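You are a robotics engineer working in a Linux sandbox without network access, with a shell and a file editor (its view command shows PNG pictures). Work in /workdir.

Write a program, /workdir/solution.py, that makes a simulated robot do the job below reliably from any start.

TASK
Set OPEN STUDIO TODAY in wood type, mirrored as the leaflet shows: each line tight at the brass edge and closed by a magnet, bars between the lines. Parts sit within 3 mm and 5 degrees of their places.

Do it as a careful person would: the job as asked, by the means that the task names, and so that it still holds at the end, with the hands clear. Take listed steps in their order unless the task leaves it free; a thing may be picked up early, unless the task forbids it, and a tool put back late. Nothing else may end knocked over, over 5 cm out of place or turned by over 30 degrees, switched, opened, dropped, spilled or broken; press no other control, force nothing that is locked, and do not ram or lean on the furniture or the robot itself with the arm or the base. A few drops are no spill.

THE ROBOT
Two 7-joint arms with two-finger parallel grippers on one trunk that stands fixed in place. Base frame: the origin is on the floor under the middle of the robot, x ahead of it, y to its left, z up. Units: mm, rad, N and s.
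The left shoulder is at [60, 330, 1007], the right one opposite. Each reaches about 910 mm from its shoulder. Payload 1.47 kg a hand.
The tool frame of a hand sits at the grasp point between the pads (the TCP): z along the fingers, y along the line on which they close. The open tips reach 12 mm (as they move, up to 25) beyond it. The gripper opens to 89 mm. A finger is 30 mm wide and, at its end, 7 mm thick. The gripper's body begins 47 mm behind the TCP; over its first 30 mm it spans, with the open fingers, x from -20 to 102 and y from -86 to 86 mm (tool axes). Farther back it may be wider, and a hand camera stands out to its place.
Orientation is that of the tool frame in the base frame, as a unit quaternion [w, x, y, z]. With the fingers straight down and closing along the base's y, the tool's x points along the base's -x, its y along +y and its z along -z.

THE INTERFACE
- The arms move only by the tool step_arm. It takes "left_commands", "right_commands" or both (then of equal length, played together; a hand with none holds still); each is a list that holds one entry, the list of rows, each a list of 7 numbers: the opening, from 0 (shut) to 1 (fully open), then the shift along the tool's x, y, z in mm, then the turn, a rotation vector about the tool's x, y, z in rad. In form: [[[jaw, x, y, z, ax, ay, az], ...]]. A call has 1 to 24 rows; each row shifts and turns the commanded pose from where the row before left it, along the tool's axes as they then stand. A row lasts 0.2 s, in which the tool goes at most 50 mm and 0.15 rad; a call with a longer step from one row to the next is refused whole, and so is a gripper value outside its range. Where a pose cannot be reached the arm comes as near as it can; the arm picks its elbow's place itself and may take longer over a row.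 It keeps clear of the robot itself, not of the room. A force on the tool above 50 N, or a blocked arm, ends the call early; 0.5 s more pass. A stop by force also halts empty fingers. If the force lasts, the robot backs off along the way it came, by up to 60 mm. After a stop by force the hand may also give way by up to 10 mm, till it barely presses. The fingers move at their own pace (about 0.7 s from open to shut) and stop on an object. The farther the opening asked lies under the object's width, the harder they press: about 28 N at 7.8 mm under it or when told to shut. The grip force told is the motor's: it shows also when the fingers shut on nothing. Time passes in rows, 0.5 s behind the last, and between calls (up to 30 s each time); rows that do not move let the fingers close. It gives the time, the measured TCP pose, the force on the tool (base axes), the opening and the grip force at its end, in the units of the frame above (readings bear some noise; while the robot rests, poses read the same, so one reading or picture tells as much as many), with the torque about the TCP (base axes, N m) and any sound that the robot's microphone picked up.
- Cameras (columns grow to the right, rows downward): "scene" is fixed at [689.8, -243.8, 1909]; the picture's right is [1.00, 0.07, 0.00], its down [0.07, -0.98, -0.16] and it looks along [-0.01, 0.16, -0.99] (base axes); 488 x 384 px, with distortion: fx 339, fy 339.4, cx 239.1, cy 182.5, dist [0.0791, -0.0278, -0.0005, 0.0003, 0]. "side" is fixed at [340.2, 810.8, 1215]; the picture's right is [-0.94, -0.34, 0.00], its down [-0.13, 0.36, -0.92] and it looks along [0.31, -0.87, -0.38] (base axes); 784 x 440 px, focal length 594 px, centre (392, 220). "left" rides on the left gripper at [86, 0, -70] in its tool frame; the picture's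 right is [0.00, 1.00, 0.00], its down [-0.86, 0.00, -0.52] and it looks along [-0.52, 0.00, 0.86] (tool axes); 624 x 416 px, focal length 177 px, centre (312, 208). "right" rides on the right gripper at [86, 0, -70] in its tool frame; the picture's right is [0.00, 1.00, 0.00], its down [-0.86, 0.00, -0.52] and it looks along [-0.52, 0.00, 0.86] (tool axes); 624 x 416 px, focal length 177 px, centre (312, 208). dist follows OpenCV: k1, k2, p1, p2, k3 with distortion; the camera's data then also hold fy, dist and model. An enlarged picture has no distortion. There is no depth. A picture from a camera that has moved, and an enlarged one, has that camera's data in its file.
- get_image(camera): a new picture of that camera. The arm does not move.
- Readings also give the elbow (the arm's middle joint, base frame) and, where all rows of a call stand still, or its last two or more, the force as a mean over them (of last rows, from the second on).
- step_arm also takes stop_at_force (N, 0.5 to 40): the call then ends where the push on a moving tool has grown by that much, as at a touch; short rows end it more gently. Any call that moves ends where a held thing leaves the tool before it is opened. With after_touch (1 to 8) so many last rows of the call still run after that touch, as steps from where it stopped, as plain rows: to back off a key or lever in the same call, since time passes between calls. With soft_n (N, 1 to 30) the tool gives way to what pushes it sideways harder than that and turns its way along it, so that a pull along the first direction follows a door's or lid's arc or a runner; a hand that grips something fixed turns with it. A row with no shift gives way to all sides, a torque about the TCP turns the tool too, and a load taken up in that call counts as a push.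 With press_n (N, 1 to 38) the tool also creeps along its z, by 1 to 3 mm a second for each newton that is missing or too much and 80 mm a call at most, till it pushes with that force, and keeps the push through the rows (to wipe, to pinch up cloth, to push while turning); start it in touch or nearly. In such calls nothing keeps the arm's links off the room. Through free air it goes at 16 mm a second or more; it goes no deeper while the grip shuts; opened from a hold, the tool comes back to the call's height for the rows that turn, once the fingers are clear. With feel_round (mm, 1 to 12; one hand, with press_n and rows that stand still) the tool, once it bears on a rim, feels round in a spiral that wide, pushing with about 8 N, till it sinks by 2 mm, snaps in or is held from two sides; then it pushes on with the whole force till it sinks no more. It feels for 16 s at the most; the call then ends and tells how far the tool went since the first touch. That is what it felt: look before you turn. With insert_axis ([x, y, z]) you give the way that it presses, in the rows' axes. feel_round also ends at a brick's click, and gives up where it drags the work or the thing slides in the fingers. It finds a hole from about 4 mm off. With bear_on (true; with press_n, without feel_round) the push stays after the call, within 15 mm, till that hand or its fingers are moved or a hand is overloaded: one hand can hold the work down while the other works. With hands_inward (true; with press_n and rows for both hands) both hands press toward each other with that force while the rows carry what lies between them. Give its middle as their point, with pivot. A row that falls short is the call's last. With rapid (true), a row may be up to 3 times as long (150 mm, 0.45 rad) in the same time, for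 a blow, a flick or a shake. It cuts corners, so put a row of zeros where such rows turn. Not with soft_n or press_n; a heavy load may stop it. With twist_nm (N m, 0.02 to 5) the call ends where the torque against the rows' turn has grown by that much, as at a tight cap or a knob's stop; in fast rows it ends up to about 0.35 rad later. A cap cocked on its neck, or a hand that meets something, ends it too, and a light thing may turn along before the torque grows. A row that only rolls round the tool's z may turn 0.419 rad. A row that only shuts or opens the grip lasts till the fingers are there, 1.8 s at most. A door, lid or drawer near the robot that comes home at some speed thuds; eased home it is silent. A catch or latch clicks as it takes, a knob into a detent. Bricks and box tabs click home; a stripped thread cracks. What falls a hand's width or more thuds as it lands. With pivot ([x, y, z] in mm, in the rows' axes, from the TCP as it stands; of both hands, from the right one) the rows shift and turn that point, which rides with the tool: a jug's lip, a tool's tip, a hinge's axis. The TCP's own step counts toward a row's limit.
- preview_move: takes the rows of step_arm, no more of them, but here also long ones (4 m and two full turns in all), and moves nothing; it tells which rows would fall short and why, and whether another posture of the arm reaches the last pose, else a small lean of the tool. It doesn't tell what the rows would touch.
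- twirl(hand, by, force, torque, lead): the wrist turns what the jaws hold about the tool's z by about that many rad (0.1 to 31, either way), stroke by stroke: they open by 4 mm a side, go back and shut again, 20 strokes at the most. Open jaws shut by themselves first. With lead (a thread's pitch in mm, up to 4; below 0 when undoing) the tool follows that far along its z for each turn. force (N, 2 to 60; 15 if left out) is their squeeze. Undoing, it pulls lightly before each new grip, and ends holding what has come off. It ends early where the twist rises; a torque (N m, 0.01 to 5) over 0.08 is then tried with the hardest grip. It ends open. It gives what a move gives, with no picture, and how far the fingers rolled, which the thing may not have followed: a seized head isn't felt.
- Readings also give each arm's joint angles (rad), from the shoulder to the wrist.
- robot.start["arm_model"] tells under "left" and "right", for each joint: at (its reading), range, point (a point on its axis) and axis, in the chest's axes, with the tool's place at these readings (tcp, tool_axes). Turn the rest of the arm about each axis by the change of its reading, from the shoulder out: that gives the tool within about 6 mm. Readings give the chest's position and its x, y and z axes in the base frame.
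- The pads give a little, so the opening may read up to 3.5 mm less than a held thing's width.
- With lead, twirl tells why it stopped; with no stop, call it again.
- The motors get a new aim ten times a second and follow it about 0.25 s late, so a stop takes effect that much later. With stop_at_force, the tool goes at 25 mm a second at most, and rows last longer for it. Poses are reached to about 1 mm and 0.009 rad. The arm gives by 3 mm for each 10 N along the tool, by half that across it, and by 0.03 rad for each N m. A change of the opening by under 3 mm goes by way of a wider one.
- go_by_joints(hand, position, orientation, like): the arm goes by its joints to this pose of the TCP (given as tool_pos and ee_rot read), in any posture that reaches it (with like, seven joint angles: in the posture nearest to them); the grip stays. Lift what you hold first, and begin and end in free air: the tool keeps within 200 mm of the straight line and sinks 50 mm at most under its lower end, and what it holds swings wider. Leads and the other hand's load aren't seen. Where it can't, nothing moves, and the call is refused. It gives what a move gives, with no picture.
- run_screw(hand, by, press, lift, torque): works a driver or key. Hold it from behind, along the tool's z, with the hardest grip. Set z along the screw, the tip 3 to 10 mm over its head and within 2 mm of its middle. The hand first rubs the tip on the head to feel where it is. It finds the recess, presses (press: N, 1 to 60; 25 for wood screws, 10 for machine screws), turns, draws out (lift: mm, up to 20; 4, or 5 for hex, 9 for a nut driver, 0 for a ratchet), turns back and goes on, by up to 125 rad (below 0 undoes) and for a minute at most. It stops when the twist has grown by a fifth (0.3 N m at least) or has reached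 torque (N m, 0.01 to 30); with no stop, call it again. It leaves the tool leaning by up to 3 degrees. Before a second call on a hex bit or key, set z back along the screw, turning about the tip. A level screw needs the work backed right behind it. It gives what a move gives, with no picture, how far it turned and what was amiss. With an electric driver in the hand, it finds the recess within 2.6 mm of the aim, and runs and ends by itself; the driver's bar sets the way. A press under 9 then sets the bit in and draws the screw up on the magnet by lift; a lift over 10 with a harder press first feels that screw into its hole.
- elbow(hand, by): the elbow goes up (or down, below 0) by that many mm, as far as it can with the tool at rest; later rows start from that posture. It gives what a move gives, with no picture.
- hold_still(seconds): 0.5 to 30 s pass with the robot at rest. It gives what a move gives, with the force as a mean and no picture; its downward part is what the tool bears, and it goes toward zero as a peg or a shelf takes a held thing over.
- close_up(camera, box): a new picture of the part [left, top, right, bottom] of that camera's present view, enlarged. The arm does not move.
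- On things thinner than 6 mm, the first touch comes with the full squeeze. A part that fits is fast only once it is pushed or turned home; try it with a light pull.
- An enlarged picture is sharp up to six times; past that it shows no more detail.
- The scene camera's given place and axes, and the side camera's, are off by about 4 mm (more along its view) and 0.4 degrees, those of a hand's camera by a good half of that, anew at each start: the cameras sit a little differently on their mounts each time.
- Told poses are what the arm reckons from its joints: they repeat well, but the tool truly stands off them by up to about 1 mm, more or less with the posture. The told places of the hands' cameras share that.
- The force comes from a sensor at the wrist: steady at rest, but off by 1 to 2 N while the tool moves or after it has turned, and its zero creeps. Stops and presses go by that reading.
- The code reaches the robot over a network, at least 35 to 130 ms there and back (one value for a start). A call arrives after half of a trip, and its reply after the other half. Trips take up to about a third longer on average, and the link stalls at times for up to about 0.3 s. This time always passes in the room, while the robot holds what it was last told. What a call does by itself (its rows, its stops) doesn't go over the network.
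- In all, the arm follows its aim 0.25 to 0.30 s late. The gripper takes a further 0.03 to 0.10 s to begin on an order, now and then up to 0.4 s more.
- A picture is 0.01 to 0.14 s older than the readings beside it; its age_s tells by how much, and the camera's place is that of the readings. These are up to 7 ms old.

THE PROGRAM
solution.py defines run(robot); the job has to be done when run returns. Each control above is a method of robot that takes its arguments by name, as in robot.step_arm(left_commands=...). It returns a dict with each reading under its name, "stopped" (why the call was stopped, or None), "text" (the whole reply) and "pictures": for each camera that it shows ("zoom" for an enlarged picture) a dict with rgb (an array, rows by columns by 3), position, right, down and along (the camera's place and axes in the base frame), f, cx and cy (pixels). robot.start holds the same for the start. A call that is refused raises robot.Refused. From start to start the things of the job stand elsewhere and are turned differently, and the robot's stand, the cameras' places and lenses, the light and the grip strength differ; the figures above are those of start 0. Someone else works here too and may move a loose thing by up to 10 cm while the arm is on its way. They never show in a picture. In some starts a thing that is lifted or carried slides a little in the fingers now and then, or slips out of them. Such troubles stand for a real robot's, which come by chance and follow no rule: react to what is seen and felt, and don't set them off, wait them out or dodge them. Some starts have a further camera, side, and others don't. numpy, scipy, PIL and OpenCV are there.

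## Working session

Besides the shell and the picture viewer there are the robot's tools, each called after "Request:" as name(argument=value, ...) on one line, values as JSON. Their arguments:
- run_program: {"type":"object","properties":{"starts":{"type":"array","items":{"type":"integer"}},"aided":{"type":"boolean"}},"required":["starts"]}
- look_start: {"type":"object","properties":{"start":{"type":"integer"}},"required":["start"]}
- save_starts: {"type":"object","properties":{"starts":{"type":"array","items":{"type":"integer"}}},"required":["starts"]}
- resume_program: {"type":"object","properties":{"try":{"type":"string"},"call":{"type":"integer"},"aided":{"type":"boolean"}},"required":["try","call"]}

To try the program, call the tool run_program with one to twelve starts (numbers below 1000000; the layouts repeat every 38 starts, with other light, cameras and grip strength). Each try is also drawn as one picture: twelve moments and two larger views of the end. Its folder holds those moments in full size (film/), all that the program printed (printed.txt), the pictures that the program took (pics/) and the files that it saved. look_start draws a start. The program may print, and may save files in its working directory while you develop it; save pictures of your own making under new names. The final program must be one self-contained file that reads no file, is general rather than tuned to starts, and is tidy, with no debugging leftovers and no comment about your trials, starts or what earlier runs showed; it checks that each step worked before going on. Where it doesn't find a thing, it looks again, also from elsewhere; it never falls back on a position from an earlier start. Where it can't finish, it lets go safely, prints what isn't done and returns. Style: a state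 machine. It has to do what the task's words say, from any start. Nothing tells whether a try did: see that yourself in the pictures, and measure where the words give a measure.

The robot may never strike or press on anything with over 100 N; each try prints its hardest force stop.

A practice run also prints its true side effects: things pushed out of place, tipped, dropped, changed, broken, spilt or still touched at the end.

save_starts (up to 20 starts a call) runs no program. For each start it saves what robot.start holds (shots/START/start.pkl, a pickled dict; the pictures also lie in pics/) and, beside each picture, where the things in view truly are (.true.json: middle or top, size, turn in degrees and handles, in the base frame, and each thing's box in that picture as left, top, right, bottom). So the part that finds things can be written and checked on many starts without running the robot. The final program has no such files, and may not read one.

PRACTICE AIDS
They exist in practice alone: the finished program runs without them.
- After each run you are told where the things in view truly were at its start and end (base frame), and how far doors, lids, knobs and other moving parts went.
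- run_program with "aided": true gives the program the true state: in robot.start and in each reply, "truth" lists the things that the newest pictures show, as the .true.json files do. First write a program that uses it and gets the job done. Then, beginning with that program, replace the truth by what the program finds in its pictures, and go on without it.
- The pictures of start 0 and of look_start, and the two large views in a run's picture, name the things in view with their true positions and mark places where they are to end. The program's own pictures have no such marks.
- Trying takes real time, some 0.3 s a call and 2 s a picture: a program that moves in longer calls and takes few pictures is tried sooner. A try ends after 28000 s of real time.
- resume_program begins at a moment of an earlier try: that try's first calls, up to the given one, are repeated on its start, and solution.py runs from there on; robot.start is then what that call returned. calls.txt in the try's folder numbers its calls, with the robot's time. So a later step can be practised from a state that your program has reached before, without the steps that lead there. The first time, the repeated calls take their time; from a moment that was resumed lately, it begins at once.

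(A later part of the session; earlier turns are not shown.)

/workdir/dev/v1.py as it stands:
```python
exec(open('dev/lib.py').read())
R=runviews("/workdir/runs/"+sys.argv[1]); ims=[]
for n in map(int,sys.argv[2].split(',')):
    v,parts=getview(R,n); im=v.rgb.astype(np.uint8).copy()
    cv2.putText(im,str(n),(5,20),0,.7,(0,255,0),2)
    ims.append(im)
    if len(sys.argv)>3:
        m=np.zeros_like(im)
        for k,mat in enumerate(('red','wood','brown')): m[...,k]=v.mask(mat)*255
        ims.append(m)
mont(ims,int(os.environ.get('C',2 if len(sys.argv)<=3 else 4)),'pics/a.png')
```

```bash
cd /workdir && awk '/the Y of TODAY/{f=1} f' runs/017_start30/log.txt | grep -v "above" | cut -c1-190 | sed -n 3,120p | awk 'NR<45 || NR>100'; awk '/the S of STUDIO/{f=1} /the O of STUDIO/{f=0} f' runs/017_start30/log.txt | grep -v "above" | cut -c1-150; python dev/v1.py 017_start30 491,500,511,520,556,578
```

```text
714 1739   shut 40.0 of 40.0 [ 0.3 -0.5  0.3] [-0.4  0.3 -0.4]
718 1749   anchor [-0.01  0.37  0.25] -0.01 0.55 239
719 1750   in hand 0.85 [-0.68  0.17 -2.97] [ 1.04  0.22 -0.2 ]
723 1762   lowered [-0.04 -0.2   0.28] drop 0.3 [ 0.3 -0.3 -0.1] False
724 1765   pushed -3.6 [-0.4  0.1 -0.1] False
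728 1771   measured Y 1.0 [ 0.15 -4.18  0.  ] 0.4 False
728 1771 the Y of TODAY <- Y at (-58, 17) right cost 1.0 gap 2.5 to [-58.  25.  12.] lean 0
735 1787   hover 0.76 [-0.2  5.4 -0. ] 0.3 z 11.5
735 1790   found Y at (-59, 22) 0.76 z 11.5 yaw -90 [-0.  0.  1.]
738 1797   shut 40.0 of 40.0 [-0.3  0.1  0.5] [-0.1 -0.2  2.7]
742 1804   anchor [-0.07  0.36 -0.44] 0.05 0.87 324
743 1805   in hand 0.77 [ 0.85 -1.23 -1.89] [ 0.02  0.34 -0.07]
747 1814   lowered [ 0.6   0.36 -0.39] drop 0.3 [-0.   0.3 -0.1] False
748 1817   pushed -2.94 [-0.   2.9 -0.2] False
752 1823   measured Y 0.79 [ 0.21 -1.19  0.  ] 0.0 True
752 1823 the magnet of TODAY <- magnet at (0, -160) right cost 0.0 gap 7.0 to [-58.  49.  11.] lean 0
755 1827   hover 1.0 [ 0.7  0.4 -0. ] 0.5 z 7.0
758 1833   shut 35.9 of 36.0 [ 0.2 -0.2 -0.2] [ 0.5 -0.2 -0.1]
762 1843   anchor [-1.05  0.34  0.55] -0.12 0.87 237
763 1843   in hand 0.84 [-0.31  0.15  0.05] [0.24 0.05 0.2 ]
767 1852   lowered [-0.2  -0.42  0.45] drop 0.3 [-0.1  0.3 -0.3] False
768 1855   pushed -1.52 [ 0.2  3.5 -0.9] False
772 1863   measured Y 1.0 [ 0.2 -0.6 -0. ] 0.2 True
772 1863   measured magnet 1.0 [-0.23 -0.95 -0.  ] 0.1 True
775 1870   anchor [1.08 0.29 0.77] 0.29 0.83 480
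776 1870   measured O 1.0 [-0.26 -0.3  -0.  ] 0.1 True
776 1870   measured P 1.0 [-0.2  -0.47 -0.  ] 0.1 True
776 1871   measured E 1.0 [-0.14 -0.63 -0.  ] 0.1 True
776 1871   measured N 0.91 [-0.04 -0.82 -0.  ] 0.1 True
776 1871   measured magnet 1.0 [-0.64 -0.74 -0.  ] 0.3 True
777 1872   measured S 1.0 [ 0.06 -0.25 -0.  ] 0.1 True
777 1872   measured T 1.0 [-0.05 -0.46 -0.  ] 0.1 True
777 1872   measured U 1.0 [-0.18 -0.68 -0.  ] 0.1 True
777 1872   measured D 1.0 [-0.   -0.88 -0.  ] 0.1 True
777 1872   measured I 1.0 [ 0.1  -1.08 -0.  ] 0.2 True
777 1872   measured O 0.99 [ 0.04 -1.17 -0.  ] 0.2 True
777 1872   measured magnet 0.99 [-1.48 -0.83 -3.49] 6.2 False
778 1873   measured T 1.0 [-0.38 -0.14 -0.  ] 0.1 True
778 1873   measured O 0.99 [-0.22 -0.39 -0.  ] 0.2 True
778 1873   measured D 1.0 [-0.3 -0.5  0. ] 0.1 True
778 1873   measured A 1.0 [-0.23 -0.69  0.  ] 0.2 True
778 1873   measured Y 1.0 [ 0.04 -0.81 -0.  ] 0.4 True
778 1873   measured magnet 0.98 [-0.08 -0.91 -0.  ] 0.8 True
782 1878   found magnet at (-1, 54) 1.0 z 6.5 yaw 90 [0.06 0.09 0.99]
289  776 the S of STUDIO <- S at (161, -211) right cost 0.7 gap 7.0 to [  0. -77.  12.] lean 10
292  784   hover 1.0 [-1.  -0.4 -0. ] 0.1 z -0.5
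295  791   shut 40.0 of 40.0 [-0.7  0.   0.4] [ 0.4 -0.1  0.4]
299  802   anchor [-0.31 -0.14 -0.45] -0.08 0.88 354
300  803   in hand 0.79 [-0.19  0.67 -0.8 ] [ 0.7   0.16 -0.3 ]
304  815   lowered [ 0.13 -0.42  1.13] drop 1.1 [-0.3 -0.1 -0.1] False
305  819   pushed 0.18 [ 0.2  1.5 -0.2] True
309  825   measured S 0.99 [-0.05 -0.26  0.  ] 0.1 True
309  826 the T of STUDIO <- T at (-77, 417) left cost 0.5 gap 7.0 to [  0. -56.  12.] lean 10
314  837   hover 0.85 [-0.2 -4.2  0. ] 0.0 z -0.5
317  844   shut 40.0 of 40.0 [ 0.   0.4 -0.2] [ 0.  -0.2  0.1]
321  857   anchor [-0.2  -0.25  0.52] -0.05 0.82 251
322  858   in hand 0.74 [-1.19 -1.94 -0.85] [-0.86 -0.07 -0.1 ]
326  871   lowered [ 0.57 -0.    0.36] drop 0.5 [ 0.  -0.1 -0.6] False
327  875   pushed -3.4 [0.1 0.1 0.3] False
331  882   measured T 0.71 [ 0.02 -0.78 -0.  ] 0.2 True
331  882 the U of STUDIO <- U at (2, -395) right cost 3.0 gap 2.5 to [  0. -32.  12.] lean 0
336  894   hover 0.98 [-0.8  1.1  0. ] 0.3 z -0.5
336  894 the U of STUDIO <- U at (2, -394) right cost 3.1 gap 2.5 to [  0. -32.  12.] lean 5
339  896   hover 0.93 [0.1 0.3 0. ] 0.0 z -0.5
339  896 the U of STUDIO <- U at (2, -394) right cost 3.1 gap 2.5 to [  0. -32.  12.] lean 5
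342  900   hover 0.95 [-0.3 -0.6 -0. ] 0.0 z -0.5
345  905   shut 40.0 of 40.0 [ 0.4 -0.  -0.1] [-0.2 -0.1 -0.1]
350  923   anchor [ 0.15 -0.04  0.69] -0.12 0.88 477
351  924   in hand 0.73 [ 0.78 -0.89 -0.17] [-0.55  0.19  0.25]
355  935   lowered [0.19 0.57 1.94] drop 1.6 [-0.2 -0.3 -0.4] False
356  940   pushed -2.13 [-0.1  3.4 -0.1] False
360  946   measured U 0.84 [-0.36 -0.38  0.  ] 0.7 True
360  946 the D of STUDIO <- D at (55, 287) left cost 0.0 gap 7.0 to [ 0. -6. 12.] lean 0
366  959   hover 1.0 [-0.2 -3.2 -0. ] 0.1 z 7.5
369  965   shut 40.0 of 40.0 [ 0.1 -0.4 -0.3] [ 0.  -0.2 -0.2]
373  976   anchor [ 0.26  0.62 -0.09] 0.05 0.71 468
374  977   in hand 0.74 [-0.39 -0.57 -2.65] [ 2.26  0.11 -0.13]
378  989   lowered [-0.29  0.66  0.69] drop 0.3 [-0.1 -0.3  0. ] False
379  993   pushed -3.14 [ 0.2  0.2 -0.4] False
383 1000   measured D 0.99 [-0.29 -3.35  0.  ] 0.2 False
383 1000 the D of STUDIO <- D at (-0, -13) right cost 1.0 gap 2.5 to [ 0. -6. 12.] lean 0
390 1018   hover 0.8 [-0.1  3.6 -0. ] 0.4 z 11.5
390 1020   nothing wood [ -0. -13.  12.]
393 1028   shut 40.0 of 40.0 [0.3 0.5 0.2] [ 0.2 -0.1  2.4]
397 1034   anchor [-0.01 -0.37 -0.2 ] 0.09 0.86 486
398 1034   in hand 0.74 [ 1.07 -1.58 -1.4 ] [-0.59  0.05 -0.05]
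402 1043   lowered [-0.32 -0.64  1.2 ] drop 0.3 [ 0.   0.  -0.1] False
403 1047   pushed -2.14 [0.5 2.5 0.1] False
407 1054   measured D 0.8 [-0.35  0.35  0.  ] 0.2 True
407 1054 the I of STUDIO <- I at (-57, -399) right cost 0.0 gap 7.0 to [ 0. 14. 12.] lean 0
410 1062   hover 0.93 [-1.7  0.9  0. ] 0.1 z -0.5
413 1068   shut 40.0 of 40.0 [-0.8  0.1  0.5] [-0.2 -0.2 -0.4]
418 1082   anchor [-0.23  0.11 -0.45] 0.02 0.91 433
419 1083   in hand 0.39 [ 1.15  0.47 -3.87] [-0.03 -0.1  -0.13]
424 1100   down [-0.2 -0.   2.2] [-0.1 -0.2  0.2]
427 1105 the I of STUDIO <- I at (-59, -398) right cost 0.0 gap 7.0 to [ 0. 14. 12.] lean 0
431 1117   hover 0.94 [ 2.  -1.8  0. ] 0.2 z -0.5
434 1122   shut 40.0 of 40.0 [ 0.6  0.  -0.5] [-0.2  0.1  0.1]
439 1140   anchor [-0.4   0.91  0.08] 0.0 0.88 432
440 1141   in hand 0.8 [-0.11 -0.55 -2.69] [ 2.09  0.07 -0.07]
444 1153   lowered [-0.07  0.1   0.07] drop 0.3 [-0.3  0.1  0. ] False
445 1158   pushed -0.25 [ 0.1  1.7 -0.4] True
449 1164   measured I 1.0 [ 0.03  0.09 -0.  ] 0.8 True
453 1172   found O at (182, -85) 1.0 z -0.5 yaw 40 [-0. -0.  1.]
454 1175   found T at (166, -10) 1.0 z -0.5 yaw -22 [-0. -0.  1.]
460 1186   found magnet at (59, 366) 1.0 z 6.4 yaw 129 [-0.19  0.17  0.97]
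461 1188   found Y at (-11, 336) 1.0 z 7.5 yaw -41 [-0.  0.  1.]
462 1190   found O at (-71, 260) 1.0 z 7.5 yaw 89 [0. 0. 1.]
463 1193   found D at (-95, 331) 0.97 z 7.5 yaw 11 [ 0. -0.  1.]
472 1208   found magnet at (1, -320) 0.99 z 7.0 yaw 90 [-0.  0.  1.]
473 1209   found A at (63, -261) 0.99 z 7.5 yaw -54 [-0.  0.  1.]
476 1214 survey: ['A', 'D', 'D', 'E', 'I', 'N', 'O', 'O', 'O', 'P', 'S', 'T', 'T', 'U', 'Y', 'bar', 'bar', 'magnet', 'magnet', 'magnet']
```

View /workdir/pics/a.png

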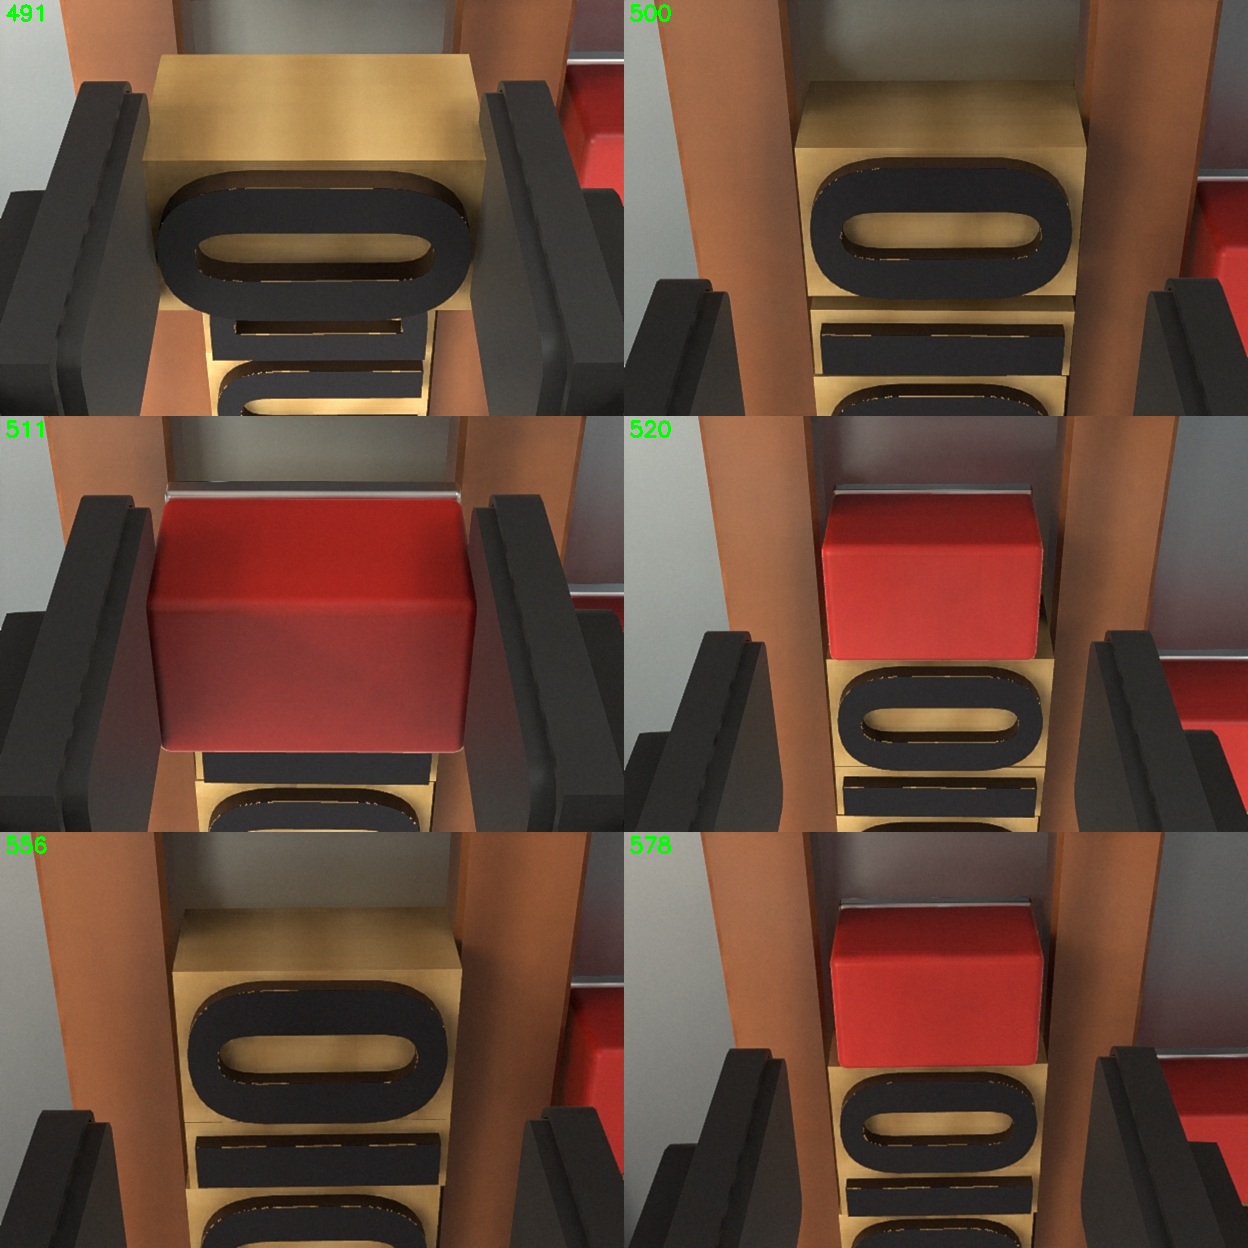

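```bash
cd /workdir && grep -h "lens\|touch" runs/015_*/log.txt runs/017_*/log.txt | cut -c1-150; awk '$1>=778' runs/017_start30/log.txt | cut -c1-170 | grep -v "measured [A-Z] " | head -60; ls runs/017_start30
```

```text
15   51 lens right [ 3.7  0.7 -0.2] [-0.1 -1.3  0.9] [ 2.9  3.8 -0.4] 0.74 [1.08 0.99 0.94]
18   66 touch True 0.26 [-0.2 -0.1  0.4] 29.4
31  112 lens left [-1.   2.1  5. ] [-0.8  0.6  0.1] [3.  5.3 0.9] 0.86 [1.   1.01 0.99]
34  127 touch True -0.39 [ 0.1 -0.1  0.7] 29.4
15   52 lens right [ 0.6 -3.2 -0.6] [-1.9 -1.6 -2.7] [-4.1 -0.5 -0.1] 0.8 [1.06 1.01 0.94]
18   64 touch True 0.39 [0.6 0.3 1.5] 30.4
31  113 lens left [-4.   3.2  2.8] [  2.8   8.7 -11.5] [-4.9 -0.4 -0.1] 0.71 [1.01 1.   0.99]
34  126 touch True -0.13 [-0.1 -0.2  0.3] 29.6
15   52 lens right [2.  0.8 0.7] [-0.2  1.9  4.7] [2.2 3.7 3.3] 0.78 [0.99 0.99 1.02]
18   64 touch True -2.75 [0.1 0.1 0.3] 29.5
31  112 lens left [1.  0.1 0.8] [ 1.4  3.1 -3.4] [1.3 4.5 1.3] 0.78 [0.96 0.99 1.05]
34  126 touch True -0.91 [0.2 0.1 0.7] 29.5
25   89 lens right [ 3.9 -1.3 -0.7] [-4.9 -4.1  1.7] [ 1.8  3.5 -0.7] 0.75 [1.05 0.98 0.97]
28  100 touch True 0.9 [0.2 0.  0.4] 29.7
42  140 lens left [0.7 5.3 6.4] [ 0.  -2.1 -1.1] [2.7 4.2 4.6] 0.84 [1.02 0.98 1.01]
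45  152 touch True -4.18 [-0.2  0.1  0.8] 29.7
29  103 lens right [ 1.6 -3.1  1.9] [-1.6 -3.1  2.4] [-0.3  2.5  2.9] 0.79 [1.07 0.99 0.95]
32  115 touch True -1.61 [-0.3  0.2  0.5] 29.6
46  156 lens left [-1.   3.7  2.8] [ 1.4  0.5 -0.2] [-2.   4.6  3.5] 0.74 [1.05 0.99 0.96]
49  168 touch True -4.0 [ 0.2 -0.1  0.5] 29.6
20   75 lens right [-0.6  0.7  0.4] [-7.2 -2.2 -1.1] [ 3.3 -1.9  1.1] 0.76 [1.02 0.98 1.  ]
23   87 touch True -0.47 [ 0.1 -0.4  0.5] 29.9
37  127 lens left [-0.2 -2.9 -2.1] [-3.4 -3.5  2.8] [ 4.  -2.8 -1.9] 0.79 [0.99 0.99 1.03]
40  138 touch True 2.12 [0.2 0.3 0.8] 29.6
20   71 lens right [-0.9  0.6  2.6] [ 0.6 -4.9  5.6] [ 0.  -1.5  0.6] 0.88 [1.05 1.   0.96]
23   83 touch True -0.21 [-0.2 -0.   0.4] 29.7
37  122 lens left [ 0.4 -1.1  1.8] [ 3.1 -0.5 -2.5] [-1.1 -0.   0. ] 0.77 [1.05 0.98 0.97]
40  132 touch True 0.06 [0.  0.3 0.2] 29.7
20   75 lens right [0.4 2.  0.7] [ 3.4 -2.3  8.2] [2.8 0.4 1.6] 0.77 [1.   0.99 1.01]
23   87 touch True -2.14 [-0.2 -0.3  0.5] 29.6
37  127 lens left [ 0.8 -0.4  2.4] [0.1 2.  3.4] [ 2.5 -0.7  1.5] 0.84 [1.02 0.99 0.99]
40  139 touch True -1.06 [-0.1  0.3  0.3] 29.6
20   74 lens right [-1.4 -0.   0.9] [ 2.8 -0.  -0.7] [-2.2 -1.3  0.2] 0.85 [1.   0.97 1.03]
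23   86 touch True -0.04 [-0.1 -0.1  0. ] 29.6
37  126 lens left [ 0.  -3.7  3.7] [-0.   5.  -4.4] [-2.  -2.3  0.1] 0.76 [1.07 0.97 0.97]
40  137 touch True 0.58 [0.4 0.4 0.5] 29.6
778 1873   measured magnet 0.98 [-0.08 -0.91 -0.  ] 0.8 True
782 1878   found magnet at (-1, 54) 1.0 z 6.5 yaw 90 [0.06 0.09 0.99]
782 1878 no plan for magnet at (-1, 54)
786 1884   found magnet at (-1, 52) 0.95 z 8.6 yaw 90 [-0.11  0.07 -0.99]
789 1888   found magnet at (-1, 52) 1.0 z 9.1 yaw 90 [-0.04  0.1   0.99]
789 1889 no plan for magnet at (-1, 52)
793 1895   found magnet at (-1, 53) 0.91 z 7.2 yaw 89 [0.05 0.12 0.99]
793 1895 no plan for magnet at (-1, 53)
797 1900   found magnet at (-2, 52) 0.99 z 6.6 yaw 90 [-0.08  0.12  0.99]
800 1904   anchor [-0.05 -0.27 -0.06] -0.04 0.82 455
801 1905   measured magnet 1.0 [-0.66 -0.72 -0.  ] 0.3 True
803 1907   measured magnet 0.98 [-0.01 -1.07 -0.  ] 0.8 True
calls.txt
film
film.png
log.txt
pics
printed.txt
solution.py
steps.txt
views.pkl
```

```bash
cd /workdir && cat src/30_views.py
```

```text
# --------------------------------------------------------------------------- pictures

class View:
    """A picture of a hand's camera, with the hand as it then stood."""

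    def __init__(self, picture, arm):
        self.rgb = picture["rgb"].astype(np.float32)
        self.f = picture["f"]
        self.centre = np.array([picture["cx"], picture["cy"]]) - 0.5
        u, _, v = np.linalg.svd(np.c_[picture["right"], picture["down"], picture["along"]])
        self.told = arm.base @ pose(u @ v, picture["position"])
        self.tool, self.opening, self.lens = arm.tool, arm.opening, arm.lens
        self._smooth, self._masks = None, {}
        __import__("pickle").dump(dict(f=self.f, centre=self.centre, told=self.told, tool=self.tool, opening=self.opening, offset=self.lens.offset, gain=self.lens.gain, parts=[(p.kind.name, p.T) for p in JOB[0].parts]), open("views.pkl", "ab"))  # DBG

    @property
    def camera(self):
        return self.told @ self.lens.offset

    @property
    def smooth(self):
        """The picture without its grain and colour cast."""
        if self._smooth is None:
            self._smooth = cv2.GaussianBlur(self.rgb, (0, 0), 0.9) * self.lens.gain
        return self._smooth

    def pixels(self, seen):
        """Where points given in the camera's frame show."""
        return seen[..., :2] / np.maximum(seen[..., 2:], 1.0) * self.f + self.centre

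    def project(self, points):
        return self.pixels(apply(inverse(self.camera), points))

    def on_plane(self, pixels, z):
        """Where the rays through the pixels meet the level plane at height z."""
        flat = (np.asarray(pixels, float) - self.centre) / self.f
        ray = np.concatenate([flat, np.ones_like(flat[..., :1])], -1) @ self.camera[:3, :3].T
        eye = self.camera[:3, 3]
        return eye + ray * (z - eye[2]) / np.minimum(ray[..., 2:], -1e-3)

    def scale_at(self, point):
        """How many pixels a mm takes at a point."""
        return self.f / max((point - self.camera[:3, 3]) @ self.camera[:3, 2], 20.0)

    def contains(self, pixels, margin=3):
        size = np.array(self.rgb.shape[1::-1])
        return np.all((pixels >= margin) & (pixels < size - 1 - margin), -1)

    def plan(self, image, T, xs, ys):
        """The image as seen from above on the xy plane of T: rows along xs, columns along ys."""
        grid = np.stack(np.broadcast_arrays(xs[:, None], ys[None, :], 0.0), -1)
        u = self.project(apply(T, grid)).astype(np.float32)
        return cv2.remap(image, u[..., 0], u[..., 1], cv2.INTER_LINEAR)

    def mask(self, material, shade=1.0):
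        """The pixels that have a material's colour; with shade under 1, also in deep shadow."""
        if (material, shade) not in self._masks:
            self._masks[material, shade] = self._mask(material, shade)
        return self._masks[material, shade]

    def _mask(self, material, shade):
        r, g, b = np.moveaxis(self.smooth, -1, 0)
        warm = r - b
        hue = (g - b) / np.maximum(warm, 1)
        rich = warm / np.maximum(r, 1)
        if material == "red":
            return (r - g > 40 * shade) & (rich > 0.42 * shade ** 0.3) & (hue < 0.17)
        if material == "brown":
            return (warm > 18 * shade) & (rich > 0.36) & (hue >= 0.17) & (hue < 0.48)
        if material == "brass":
            return (warm > 40) & (rich > 0.62) & (hue > 0.6)
        if material == "paper":
            return (np.minimum(r, b) > 110) & (np.abs(rich) < 0.25)
        glaring = (self.rgb[..., 0] > 235) & (warm > 22) & (hue > 0.5)
        return (warm > 28 * shade) & (r > 58 * shade) & (rich > 0.3) & (hue >= 0.41 * shade ** 0.2) & (hue < 1.1) | glaring

    def finger_boxes(self):
        """The hand's own parts, as boxes that may hide things."""
        return [(self.tool, low, high) for low, high in hand_boxes(self.opening)[:SEEN_HAND_BOXES]]


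class Lens:
    """How a hand's camera truly sits and tints, against what is told."""

    def __init__(self):
        self.offset = np.eye(4)
        self.gain = np.ones(3, np.float32)


Edges = namedtuple("Edges", "points tangents inward")
Fit = namedtuple("Fit", "x support count")
FIT_STEPS = np.array([0.01] * 3 + [1e-4] * 3)


def edge_profiles(view, T, edges, tint, reach):
    """The edge strength across each model edge, out to reach mm on both sides."""
    seen = apply(T, edges.points)
    u = view.pixels(seen)
    tangent = view.pixels(seen + 0.1 * edges.tangents @ T[:3, :3].T) - u
    normal = tangent[:, ::-1] * [1, -1] / np.maximum(np.linalg.norm(tangent, axis=1), 1e-9)[:, None]
    scale = view.f / np.maximum(seen[:, 2], 1.0)
    if tint is not None:
        inward = view.pixels(seen + 0.1 * edges.inward @ T[:3, :3].T) - u
        normal *= np.where((normal * inward).sum(1) < 0, -1, 1)[:, None]
    half = int(np.clip(np.ceil(2 * reach * np.median(scale)), 4, 40))
    step = np.maximum(0.5, reach * scale / half)
    offsets = np.arange(-half - 1, half + 2) * step[:, None]
    at = (u[:, None] + offsets[..., None] * normal[:, None]).astype(np.float32)
    colours = cv2.remap(view.smooth, at[..., 0], at[..., 1], cv2.INTER_LINEAR, borderMode=cv2.BORDER_REPLICATE)
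    if tint is None:
        level = np.log(colours + 12)
        strength = np.linalg.norm(level[:, 2:] - level[:, :-2], axis=-1) * 100
    else:
        level = colours @ np.float32(tint)
        strength = np.maximum(level[:, 2:] - level[:, :-2], 0)
    return u, normal, scale, offsets[:, 1:-1], strength


def nearest_edges(offsets, strength, floor):
    """The offset of the best edge in each profile, and whether there is a clear one."""
    closeness = 1 - 0.5 * np.linspace(-1, 1, strength.shape[1]) ** 2
    peak = np.zeros_like(strength, bool)
    peak[:, 1:-1] = (strength[:, 1:-1] >= strength[:, :-2]) & (strength[:, 1:-1] > strength[:, 2:])
    best = np.clip(np.argmax(strength * peak * closeness, 1), 1, strength.shape[1] - 2)
    rows = np.arange(len(best))
    left, mid, right = (strength[rows, best + k] for k in (-1, 0, 1))
    fraction = np.clip(0.5 * (right - left) / np.maximum(2 * mid - left - right, 1e-6), -0.5, 0.5)
    offset = offsets[rows, best] + fraction * (offsets[:, 1] - offsets[:, 0])
    return offset, peak[rows, best] & (mid > floor)


def fit_edges(model, views, place, spread, reaches, blockers=(), start=None):
    """Fits parameters x, of prior spread `spread`, so that the model's edges lie on the pictures' edges.

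    place(x, view) gives the model's pose in the view's camera frame. Each entry of reaches is one
    round, and tells how far (mm) edges are sought in it. Parameters come in sixes, as for twist().
    """
    spread = np.asarray(spread, float)
    free = np.flatnonzero(spread)
    x = np.zeros(len(spread)) if start is None else np.array(start, float)
    steps = np.resize(FIT_STEPS, len(x))
    sets, support, count = [], 0.0, 0
    for turn_number, reach in enumerate(reaches):
        if turn_number % 3 == 0:
            sets = [visible_edges(model, view, place(x, view), blockers) for view in views]
        jacobians, residuals, found, close = [], [], [], []
        for view, edges in zip(views, sets):
            if len(edges.points) < 4:
                continue
            u, normal, scale, offsets, strength = edge_profiles(view, place(x, view), edges, model.tint, reach)
            offset, clear = nearest_edges(offsets, strength, model.edge_floor)
            columns = []
            for i in free:
                nudged = x.copy()
                nudged[i] += steps[i]
                moved = view.pixels(apply(place(nudged, view), edges.points)) - u
                columns.append((moved * normal).sum(1) / scale / steps[i])
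            jacobians.append(np.array(columns).T)
            residuals.append(offset / scale)
            found.append(clear)
            close.append(clear & (np.abs(offset) < np.maximum(0.45 * scale, 1.2)))
        if not residuals:
            return Fit(x, 0.0, 0)
        J, r, found = np.vstack(jacobians), np.concatenate(residuals), np.concatenate(found)
        support, count = float(np.concatenate(close).mean()), len(r)
        width = max(0.3 * reach, 0.12)
        prior = 1 / spread[free] ** 2
        change = np.zeros(len(free))
        for k in range(4):
            weight = found / (1 + ((r - J @ change) / (width * (3 if k == 0 else 1))) ** 2) / (4 * width ** 2)
            change = np.linalg.solve(J.T @ (J * weight[:, None]) + np.diag(prior),
                                     J.T @ (weight * r) - prior * x[free])
        x[free] += change
    return Fit(x, support, count)


def visible_edges(model, view, T, blockers):
    """The model's edges that the view should show when the model has pose T in the camera's frame."""
    edges = model.edges(view, T, blockers)
    seen = apply(T, edges.points)
    keep = view.contains(view.pixels(seen)) & (seen[:, 2] > 20)
    keep &= ~hidden(view.camera[:3, 3], apply(view.camera, seen), view.finger_boxes() + list(blockers))
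    return Edges(*(array[keep] for array in edges))


def fit_pose(model, views, T, spread, reaches, blockers=()):
    """Refines the pose T of a model; spread is along and about the model's own axes."""
    seen = {id(view): inverse(view.camera) @ T for view in views}
    fit = fit_edges(model, views, lambda x, view: seen[id(view)] @ twist(x), spread, reaches, blockers)
    return T @ twist(fit.x), fit
```

```bash
cd /workdir && cat src/70_planning.py; grep -h "anchor\|pushed\|Trying\|<-" runs/017_start27/log.txt | cut -c1-100 | awk '{print}' | sed -n 1,75p | grep -v "<-" | awk '{printf "%s | ", $0} NR%2==0{print ""}'
```

```text
# --------------------------------------------------------------------------- planning

class Slot:
    """The place of one part in the chase; line is None for a bar."""

    def __init__(self, kind, x, y, line):
        self.kind, self.line = kind, line
        self.T = pose(turn(Z, 0 if line is None else -90), (x, y, kind.high[2]))
        self.poses = [self.T, self.T @ pose(turn(Z, 180))] if kind.reversible else [self.T]

    def offset(self, part):
        return part.place - self.T[:3, 3]

    def holds(self, part):
        """Whether the part sits here. A letter may still stand off the brass: the magnet pushes it tight."""
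        dx, dy, dz = self.offset(part)
        loose = 12.0 if self.kind.outlines else 2.4
        return (part.kind is self.kind and abs(dx) < 2.3 and -2.5 < dy < loose and abs(dz) < 1.8
                and min(degrees_between(part.T, T) for T in self.poses) < (1.2 if self.line is None else 3.5))

    def __str__(self):
        return "a bar" if self.line is None else "the {} of {}".format(self.kind.name, LINES[self.line])


def leaflet_order():
    """The slots in the order of the leaflet: the bars, then each line from the brass on, closed by its magnet."""
    slots = [Slot(BAR, x, 0.0, None) for x in (PITCH / 2, -PITCH / 2)]
    for line, word in enumerate(LINES):
        y = BRASS_Y
        for kind in [LETTERS[letter] for letter in word] + [MAGNET]:
            slots.append(Slot(kind, PITCH * (1 - line), y + kind.high[0], line))
            y += kind.size[0]
    return slots


def channel_of(kind, T):
    """The line in whose channel a letter or magnet at T stands, or None."""
    line = round(1 - T[0, 3] / PITCH)
    inside = 0 <= line < len(LINES) and abs(T[0, 3] - PITCH * (1 - line)) < 4 and abs(T[1, 3]) < -BRASS_Y
    square = T[2, 2] > 0.99 and abs(T[0, 1]) > 0.97
    return line if inside and square and kind is not BAR and T[2, 3] < kind.high[2] + 8 else None


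@lru_cache(None)
def hand_points(opening):
    """Points on the hand's edges; all but the fingers are taken as a little larger than they are."""
    points = []
    for low, high in hand_boxes(opening):
        swell, spacing = (0, 4) if high[2] > 0 else (4, 12)
        outline = BoxOutline(np.subtract(low, swell), np.add(high, swell), spacing)
        points += [outline.points, outline.corners]
    return np.vstack(points)


class Terrain:
    """How high things stand on and round the press, in cells of 1 mm."""

    CORNER, SHAPE = np.array([-260, -700]), np.array([760, 1400])

    def __init__(self, boxes):
        heights = np.full(self.SHAPE, DESK_Z, np.float32)
        bed = (np.eye(4), (-BED_HALF[0], -BED_HALF[1], DESK_Z), (*BED_HALF, BED_Z))
        floor = (np.eye(4), (-CHASE_OUTER[0], -CHASE_OUTER[1], BED_Z), (*CHASE_OUTER, 0))
        solids = [apply(T, corners(low, high)) for T, low, high in [bed, floor] + chase_boxes() + boxes]
        for points in sorted(solids, key=lambda points: points[:, 2].max()):
            cells = np.round(points[:, :2] - self.CORNER).astype(np.int32)[:, ::-1].copy()
            cv2.fillConvexPoly(heights, cv2.convexHull(cells), float(points[:, 2].max()))
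        self.widened = {0: heights}

    def headroom(self, points, margin):
        """How far the points stay above all that lies within a margin of them."""
        if margin not in self.widened:
            disc = cv2.getStructuringElement(cv2.MORPH_ELLIPSE, (2 * margin + 1,) * 2)
            self.widened[margin] = cv2.dilate(self.widened[0], disc)
        i, j = np.clip(np.round(points[:, :2] - self.CORNER), 0, self.SHAPE - 1).astype(int).T
        return float((points[:, 2] - self.widened[margin][i, j]).min())

    def admits(self, T, opening, margin, headroom=0.7):
        return self.headroom(apply(T, hand_points(round(opening))), margin) >= headroom

    def free_spots(self, count):
        """Spots on the bed with room round them, the roomiest and nearest to the chase first."""
        room = cv2.distanceTransform(np.uint8(self.widened[0] <= BED_Z), cv2.DIST_L2, 5)
        grid = np.array(list(product(range(-80, 81, 10), range(-320, 321, 10))))
        room = room[tuple((grid - self.CORNER).T)]
        spots = []
        for k in np.argsort(np.abs(grid) @ [0.01, 0.03] - np.minimum(room, 46)):
            if room[k] > 30 and all(np.linalg.norm(grid[k] - spot) > 55 for spot in spots):
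                spots.append(grid[k])
        return spots[:count]


Grip = namedtuple("Grip", "tool width cost")
Transfer = namedtuple("Transfer", "cost arm grip gap goal")
PAD = np.array(list(product(np.linspace(-PAD_HALF_WIDTH, PAD_HALF_WIDTH, 21), [0], np.linspace(-30, 0, 21))))
GAPS = ((7.0, 3, 0.0), (4.0, 2, 1.0), (2.5, 1, 3.0))
RELEASE_GAP = 2.5
BACK_OFF = pose(p=(0, 0, -25))


def grip_on(kind, up, closing, lean, height, lead=None, next_up=None):
    """The tool's pose in the frame of a part that is held across `closing`, the tips `height` over its base.

    The fingers stay behind the face `lead`, which is to meet a neighbour, and clear of the ground
    when the part is put down with next_up on top.
    """
    side = np.cross(closing, -up)
    R = np.c_[side, closing, -up] @ turn(Y, lean)
    pad = PAD @ R.T
    tip = up * (height - kind.high @ np.abs(up) - (pad @ up).min())
    level = (pad + tip) @ up - kind.body_high @ np.abs(up)
    tip = tip - side * (pad[level < 0] @ side).mean()
    if lead is not None:
        tip = tip - lead * max(0.0, ((pad + tip)[level < 7] @ lead).max() + 2.0 - kind.high @ np.abs(lead))
    if next_up is not None:
        base = (corners(kind.low, kind.high) @ next_up).min()
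        tip = tip + side / (side @ next_up) * max(0.0, base + 2.5 - ((pad + tip) @ next_up).min())
    width = float(kind.size @ np.abs(closing))
    return pose(R, tip - R[:, 2] * tip_reach(width - 2)), width


def grips(kind, start, goal):
    """The grips with which a part could be taken from the pose start to the pose goal."""
    up, next_up = up_axis(start), goal[2, :3]
    top = (kind.body_high + kind.high) @ np.abs(up)
    leads = [-np.round(T[1, :3]) for T in (start, goal) if channel_of(kind, T) is not None]
    if len(leads) == 2 and leads[0] @ leads[1] < 0:
        return
    for closing in np.vstack([np.eye(3), -np.eye(3)]):
        if closing @ up or abs(closing @ next_up) > 0.1 or kind.size @ np.abs(closing) > 60:
            continue
        if up @ next_up < 0.9:
            toward = np.sign(np.cross(closing, -up) @ next_up)
            for lean in (20, 25, 30, 50, 55, 60):
                yield Grip(*grip_on(kind, up, closing, -toward * lean, 2.5, next_up=next_up), abs(lean - 40) / 10)
        elif leads:
            if not closing @ leads[0]:
                for lean, (depth, cost) in product(range(-30, 31, 5), ((9.0, 0.0), (6.8, 1.0))):
                    yield Grip(*grip_on(kind, up, closing, lean, top - depth, leads[0]), cost + (lean / 15) ** 2)
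        else:
            for lean, (share, cost) in product(range(-50, 51, 10), ((0.25, 0.0), (0.6, 1.0))):
                yield Grip(*grip_on(kind, up, closing, lean, share * top), cost + (lean / 25) ** 2)


class Planner:
    """Finds the easiest way to take one part somewhere, directly or by way of a free spot on the bed."""

    def __init__(self, arms, terrain, beside_lines, setbacks):
        self.arms, self.terrain, self.beside_lines, self.setbacks = arms, terrain, beside_lines, setbacks
        self._picks = {}

    def pick(self, kind, start, grip):
        """The widest gap between the fingers and the part that there is room for, and what it costs each arm."""
        tool = start @ grip.tool
        key = tool.round(2).tobytes()
        if key not in self._picks:
            strains = [max(arm.strain(T) for T in (tool, shifted(tool @ BACK_OFF, 30 * Z)))
                       + self.setbacks.cost(arm, tool) for arm in self.arms]
            terrain, gaps = ((self.terrain, GAPS) if channel_of(kind, start) is None
                             else (self.beside_lines, ((RELEASE_GAP, 0, 0.0),)))
            fitting = ((gap, cost + np.array(strains)) for gap, margin, cost in gaps if min(strains) < np.inf
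                       and all(terrain.admits(T, grip.width + 2 * g, margin)
                               for T, g in ((tool, gap), (tool, 0), (tool @ BACK_OFF, gap))))
            self._picks[key] = next(fitting, (0.0, np.full(len(self.arms), np.inf)))
        return self._picks[key]

    def can_release(self, kind, goal, grip):
        tool, opening = goal @ grip.tool, grip.width + 2 * RELEASE_GAP
        if in_chase(goal[:3, 3]):
            return self.beside_lines.admits(shifted(tool, 3 * Z), opening, 0)
        return self.terrain.admits(tool, opening + 3, 2) and self.terrain.headroom(apply(goal, kind.body.points), 4) > -1

    def direct(self, kind, start, goals):
        """The cheapest single transfer from the start to one of the goals, or None."""
        best = None
        for goal in goals:
            for grip in sorted(grips(kind, start, goal), key=lambda grip: grip.cost):
                if best and grip.cost >= best.cost:
                    break
                gap, costs = self.pick(kind, start, grip)
                tool = goal @ grip.tool
                for arm, cost in zip(self.arms, costs + grip.cost):
                    if cost < (best.cost if best else np.inf):
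                        cost += max(arm.strain(tool), arm.strain(shifted(tool, 45 * Z)))
                        if cost < (best.cost if best else np.inf) and self.can_release(kind, goal, grip):
                            best = Transfer(cost, arm, grip, gap, goal)
        return best

    def resting_poses(self, kind, attitude):
        """Poses on the free spots of the bed, in every direction."""
        for spot, yaw in product(self.terrain.free_spots(5), range(0, 360, 30)):
            R = turn(Z, yaw) @ attitude
            yield pose(R, (*spot, BED_Z + kind.high @ np.abs(R[2])))

    def aside(self, kind, start, then=None):
        """The cheapest transfer to a free spot, with the cost then(pose) of going on from there counted in."""
        best = None
        for goal in self.resting_poses(kind, levelled_at_zero(start)):
            first = self.direct(kind, start, [goal])
            if first and (best is None or first.cost + DETOUR < best.cost):
                second = then(goal) if then else first._replace(cost=0.0)
                if second and (best is None or first.cost + DETOUR + second.cost < best.cost):
                    best = first._replace(cost=first.cost + DETOUR + second.cost)
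        return best

    def to_slot(self, part, goals):
        """The next transfer on an upright part's way to its slot, or None."""
        best = self.direct(part.kind, part.T, goals)
        if best and best.cost < DETOUR + 1:
            return best
        detour = self.aside(part.kind, part.T, lambda T: self.direct(part.kind, T, goals))
        return cheapest([best, detour])

    def tip_up(self, kind, start):
        """A transfer that turns a fallen part by a quarter toward upright; the last degrees it falls by itself."""
        up = up_axis(start)
        next_up = Z if up[2] == 0 else X
        top = np.cos(np.radians(10)) * next_up + np.sin(np.radians(10)) * up
        axis = np.cross(up, next_up)
        return self.direct(kind, start, self.resting_poses(kind, np.array([axis, np.cross(top, axis), top])))

    def to_upright(self, part):
        """The next transfer on a fallen part's way to standing upright, or None."""
        return self.tip_up(part.kind, part.T) or self.aside(part.kind, part.T, lambda T: self.tip_up(part.kind, T))


DETOUR = 4.0


def levelled_at_zero(T):
    """The orientation in which a part rests on the same face as at T, squared to the press."""
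    up = up_axis(T)
    ahead = np.roll(np.abs(up), 1)
    return np.array([ahead, np.cross(up, ahead), up])


def cheapest(transfers):
    return min(filter(None, transfers), key=lambda transfer: transfer.cost, default=None)


class Setbacks:
    """The tool poses at which something went wrong; they and their like are chosen less readily."""

    def __init__(self):
        self.poses = []

    def add(self, arm, tool):
        self.poses.append((arm, tool))

    def cost(self, arm, tool):
        return 3.0 * sum(other is arm and distance(T, tool) < 25 and degrees_between(T, tool) < 25
                         for other, T in self.poses)


SIGHT = np.array([-0.2, 0.0, 0.98])


def lookouts(arm, terrain, spot, reach, leans=(0, 15, 30, 45, -15), rolls=(0, 45, -45, 90, -90, 135, -135)):
    """Tool poses from which the hand's camera has a spot in clear view, at the given reach."""
    for lean, roll in product(leans, rolls):
        R = tool_down(heading(spot - arm.shoulder) + roll, lean)
        T = pose(R, spot - R @ (CAMERA_IN_TOOL[:3, 3] + reach * SIGHT))
        if arm.strain(T) < 4 and terrain.admits(T, FULL_OPENING, 10, 15):
            yield T
92  255   anchor [ 0.52  0.35 -0.51] 0.04 0.93 578 | 111  303   anchor [-0.6  -0.51 -0.01] -0.06 0.92 543 | 
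118  321   anchor [ 0.15  0.16 -0.14] 0.01 0.92 539 | 139  381   anchor [0.65 0.28 0.14] 0.06 0.85 389 | 
145  399   pushed -1.84 [-0.4  3.1 -0.7] False | 159  435   anchor [-0.05  0.28 -0.07] -0.08 0.84 488 | 
165  452   pushed 0.25 [ 0.1  1.  -0.5] True | 181  489   anchor [ 0.49 -0.95  0.52] -0.03 0.76 518 | 
187  506   pushed -1.91 [-0.6  3.9  0.7] False | 204  551   anchor [-0.05 -0.16  0.08] 0.03 0.87 552 | 
210  568   pushed -2.31 [0.1 3.9 0.1] False | 262  701   anchor [ 0.26 -0.15  0.31] -0.02 0.88 499 | 
268  717   pushed 1.49 [ 0.1  1.8 -0.2] True | 269  721   pushed 0.29 [ 0.1  8.7 -0.4] False | 
277  743   pushed -1.22 [ 0.1 -0.7  1.6] True | 320  860   anchor [-0.   -0.41 -0.79] -0.67 0.57 524 | 
326  871   anchor [ 0.21 -0.05  0.81] -0.62 0.73 531 | 332  884   anchor [ 0.04  0.24 -0.33] -0.26 0.85 520 | 
338  896   anchor [-0.08  0.08  0.27] -0.02 0.84 524 | 345  912   anchor [ 0.1  -0.06 -0.16] 0.0 0.86 536 | 
351  928   pushed 0.5 [0.4 1.9 0. ] True | 365  959   anchor [-0.41  0.24 -0.13] -0.08 0.87 457 | 
371  974   pushed -0.66 [ 0.3  2.  -0.2] True | 389 1010   anchor [ 0.75 -0.84  0.12] -0.02 0.85 240 | 
395 1027   pushed -1.57 [-0.   0.3  0.1] True | 412 1063   anchor [-0.2  -0.18  0.09] 0.1 0.87 268 | 
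418 1078   pushed -1.74 [ 0.4  1.  -0.8] True | 432 1104   anchor [ 0.07 -0.07 -0.28] -0.01 0.93 406 | 
438 1121   pushed -2.17 [ 0.3  3.4 -0.4] False | 456 1163   anchor [ 0.43 -0.66 -0.65] -0.52 0.56 461 | 
462 1179   pushed 0.91 [-0.   0.9  0.1] True | 463 1183   pushed -0.09 [-0.4  7.5  0.8] False | 
483 1226   anchor [-0.49  0.49  0.36] -0.02 0.93 400 | 489 1241   pushed -0.59 [-0.1  2.5 -0.4] True | 
506 1275   anchor [-0.33  0.95 -0.27] -1.01 0.95 339 | 512 1291   pushed -0.58 [-0.2  1.8  0.2] True | 
533 1332   anchor [-0.1  -0.07 -0.31] 0.06 0.94 392 | 539 1348   pushed -0.13 [-0.1  2.9 -0.6] True | 
560 1390   anchor [-0.42 -0.25 -0.58] -0.02 0.89 351 | 566 1404   pushed 0.61 [ 0.9  0.7 -0.6] True | 
567 1407   pushed 0.11 [-0.3  1.1  0. ] True | 584 1438   anchor [ 0.55 -0.13  0.6 ] -0.01 0.89 193 | 
590 1453   pushed -2.53 [0.1 3.3 1.5] False | 607 1484   anchor [-0.4  -0.59 -0.15] -0.02 0.89 320 | 
613 1503   pushed -2.15 [-0.   0.8  0.6] True | 
```

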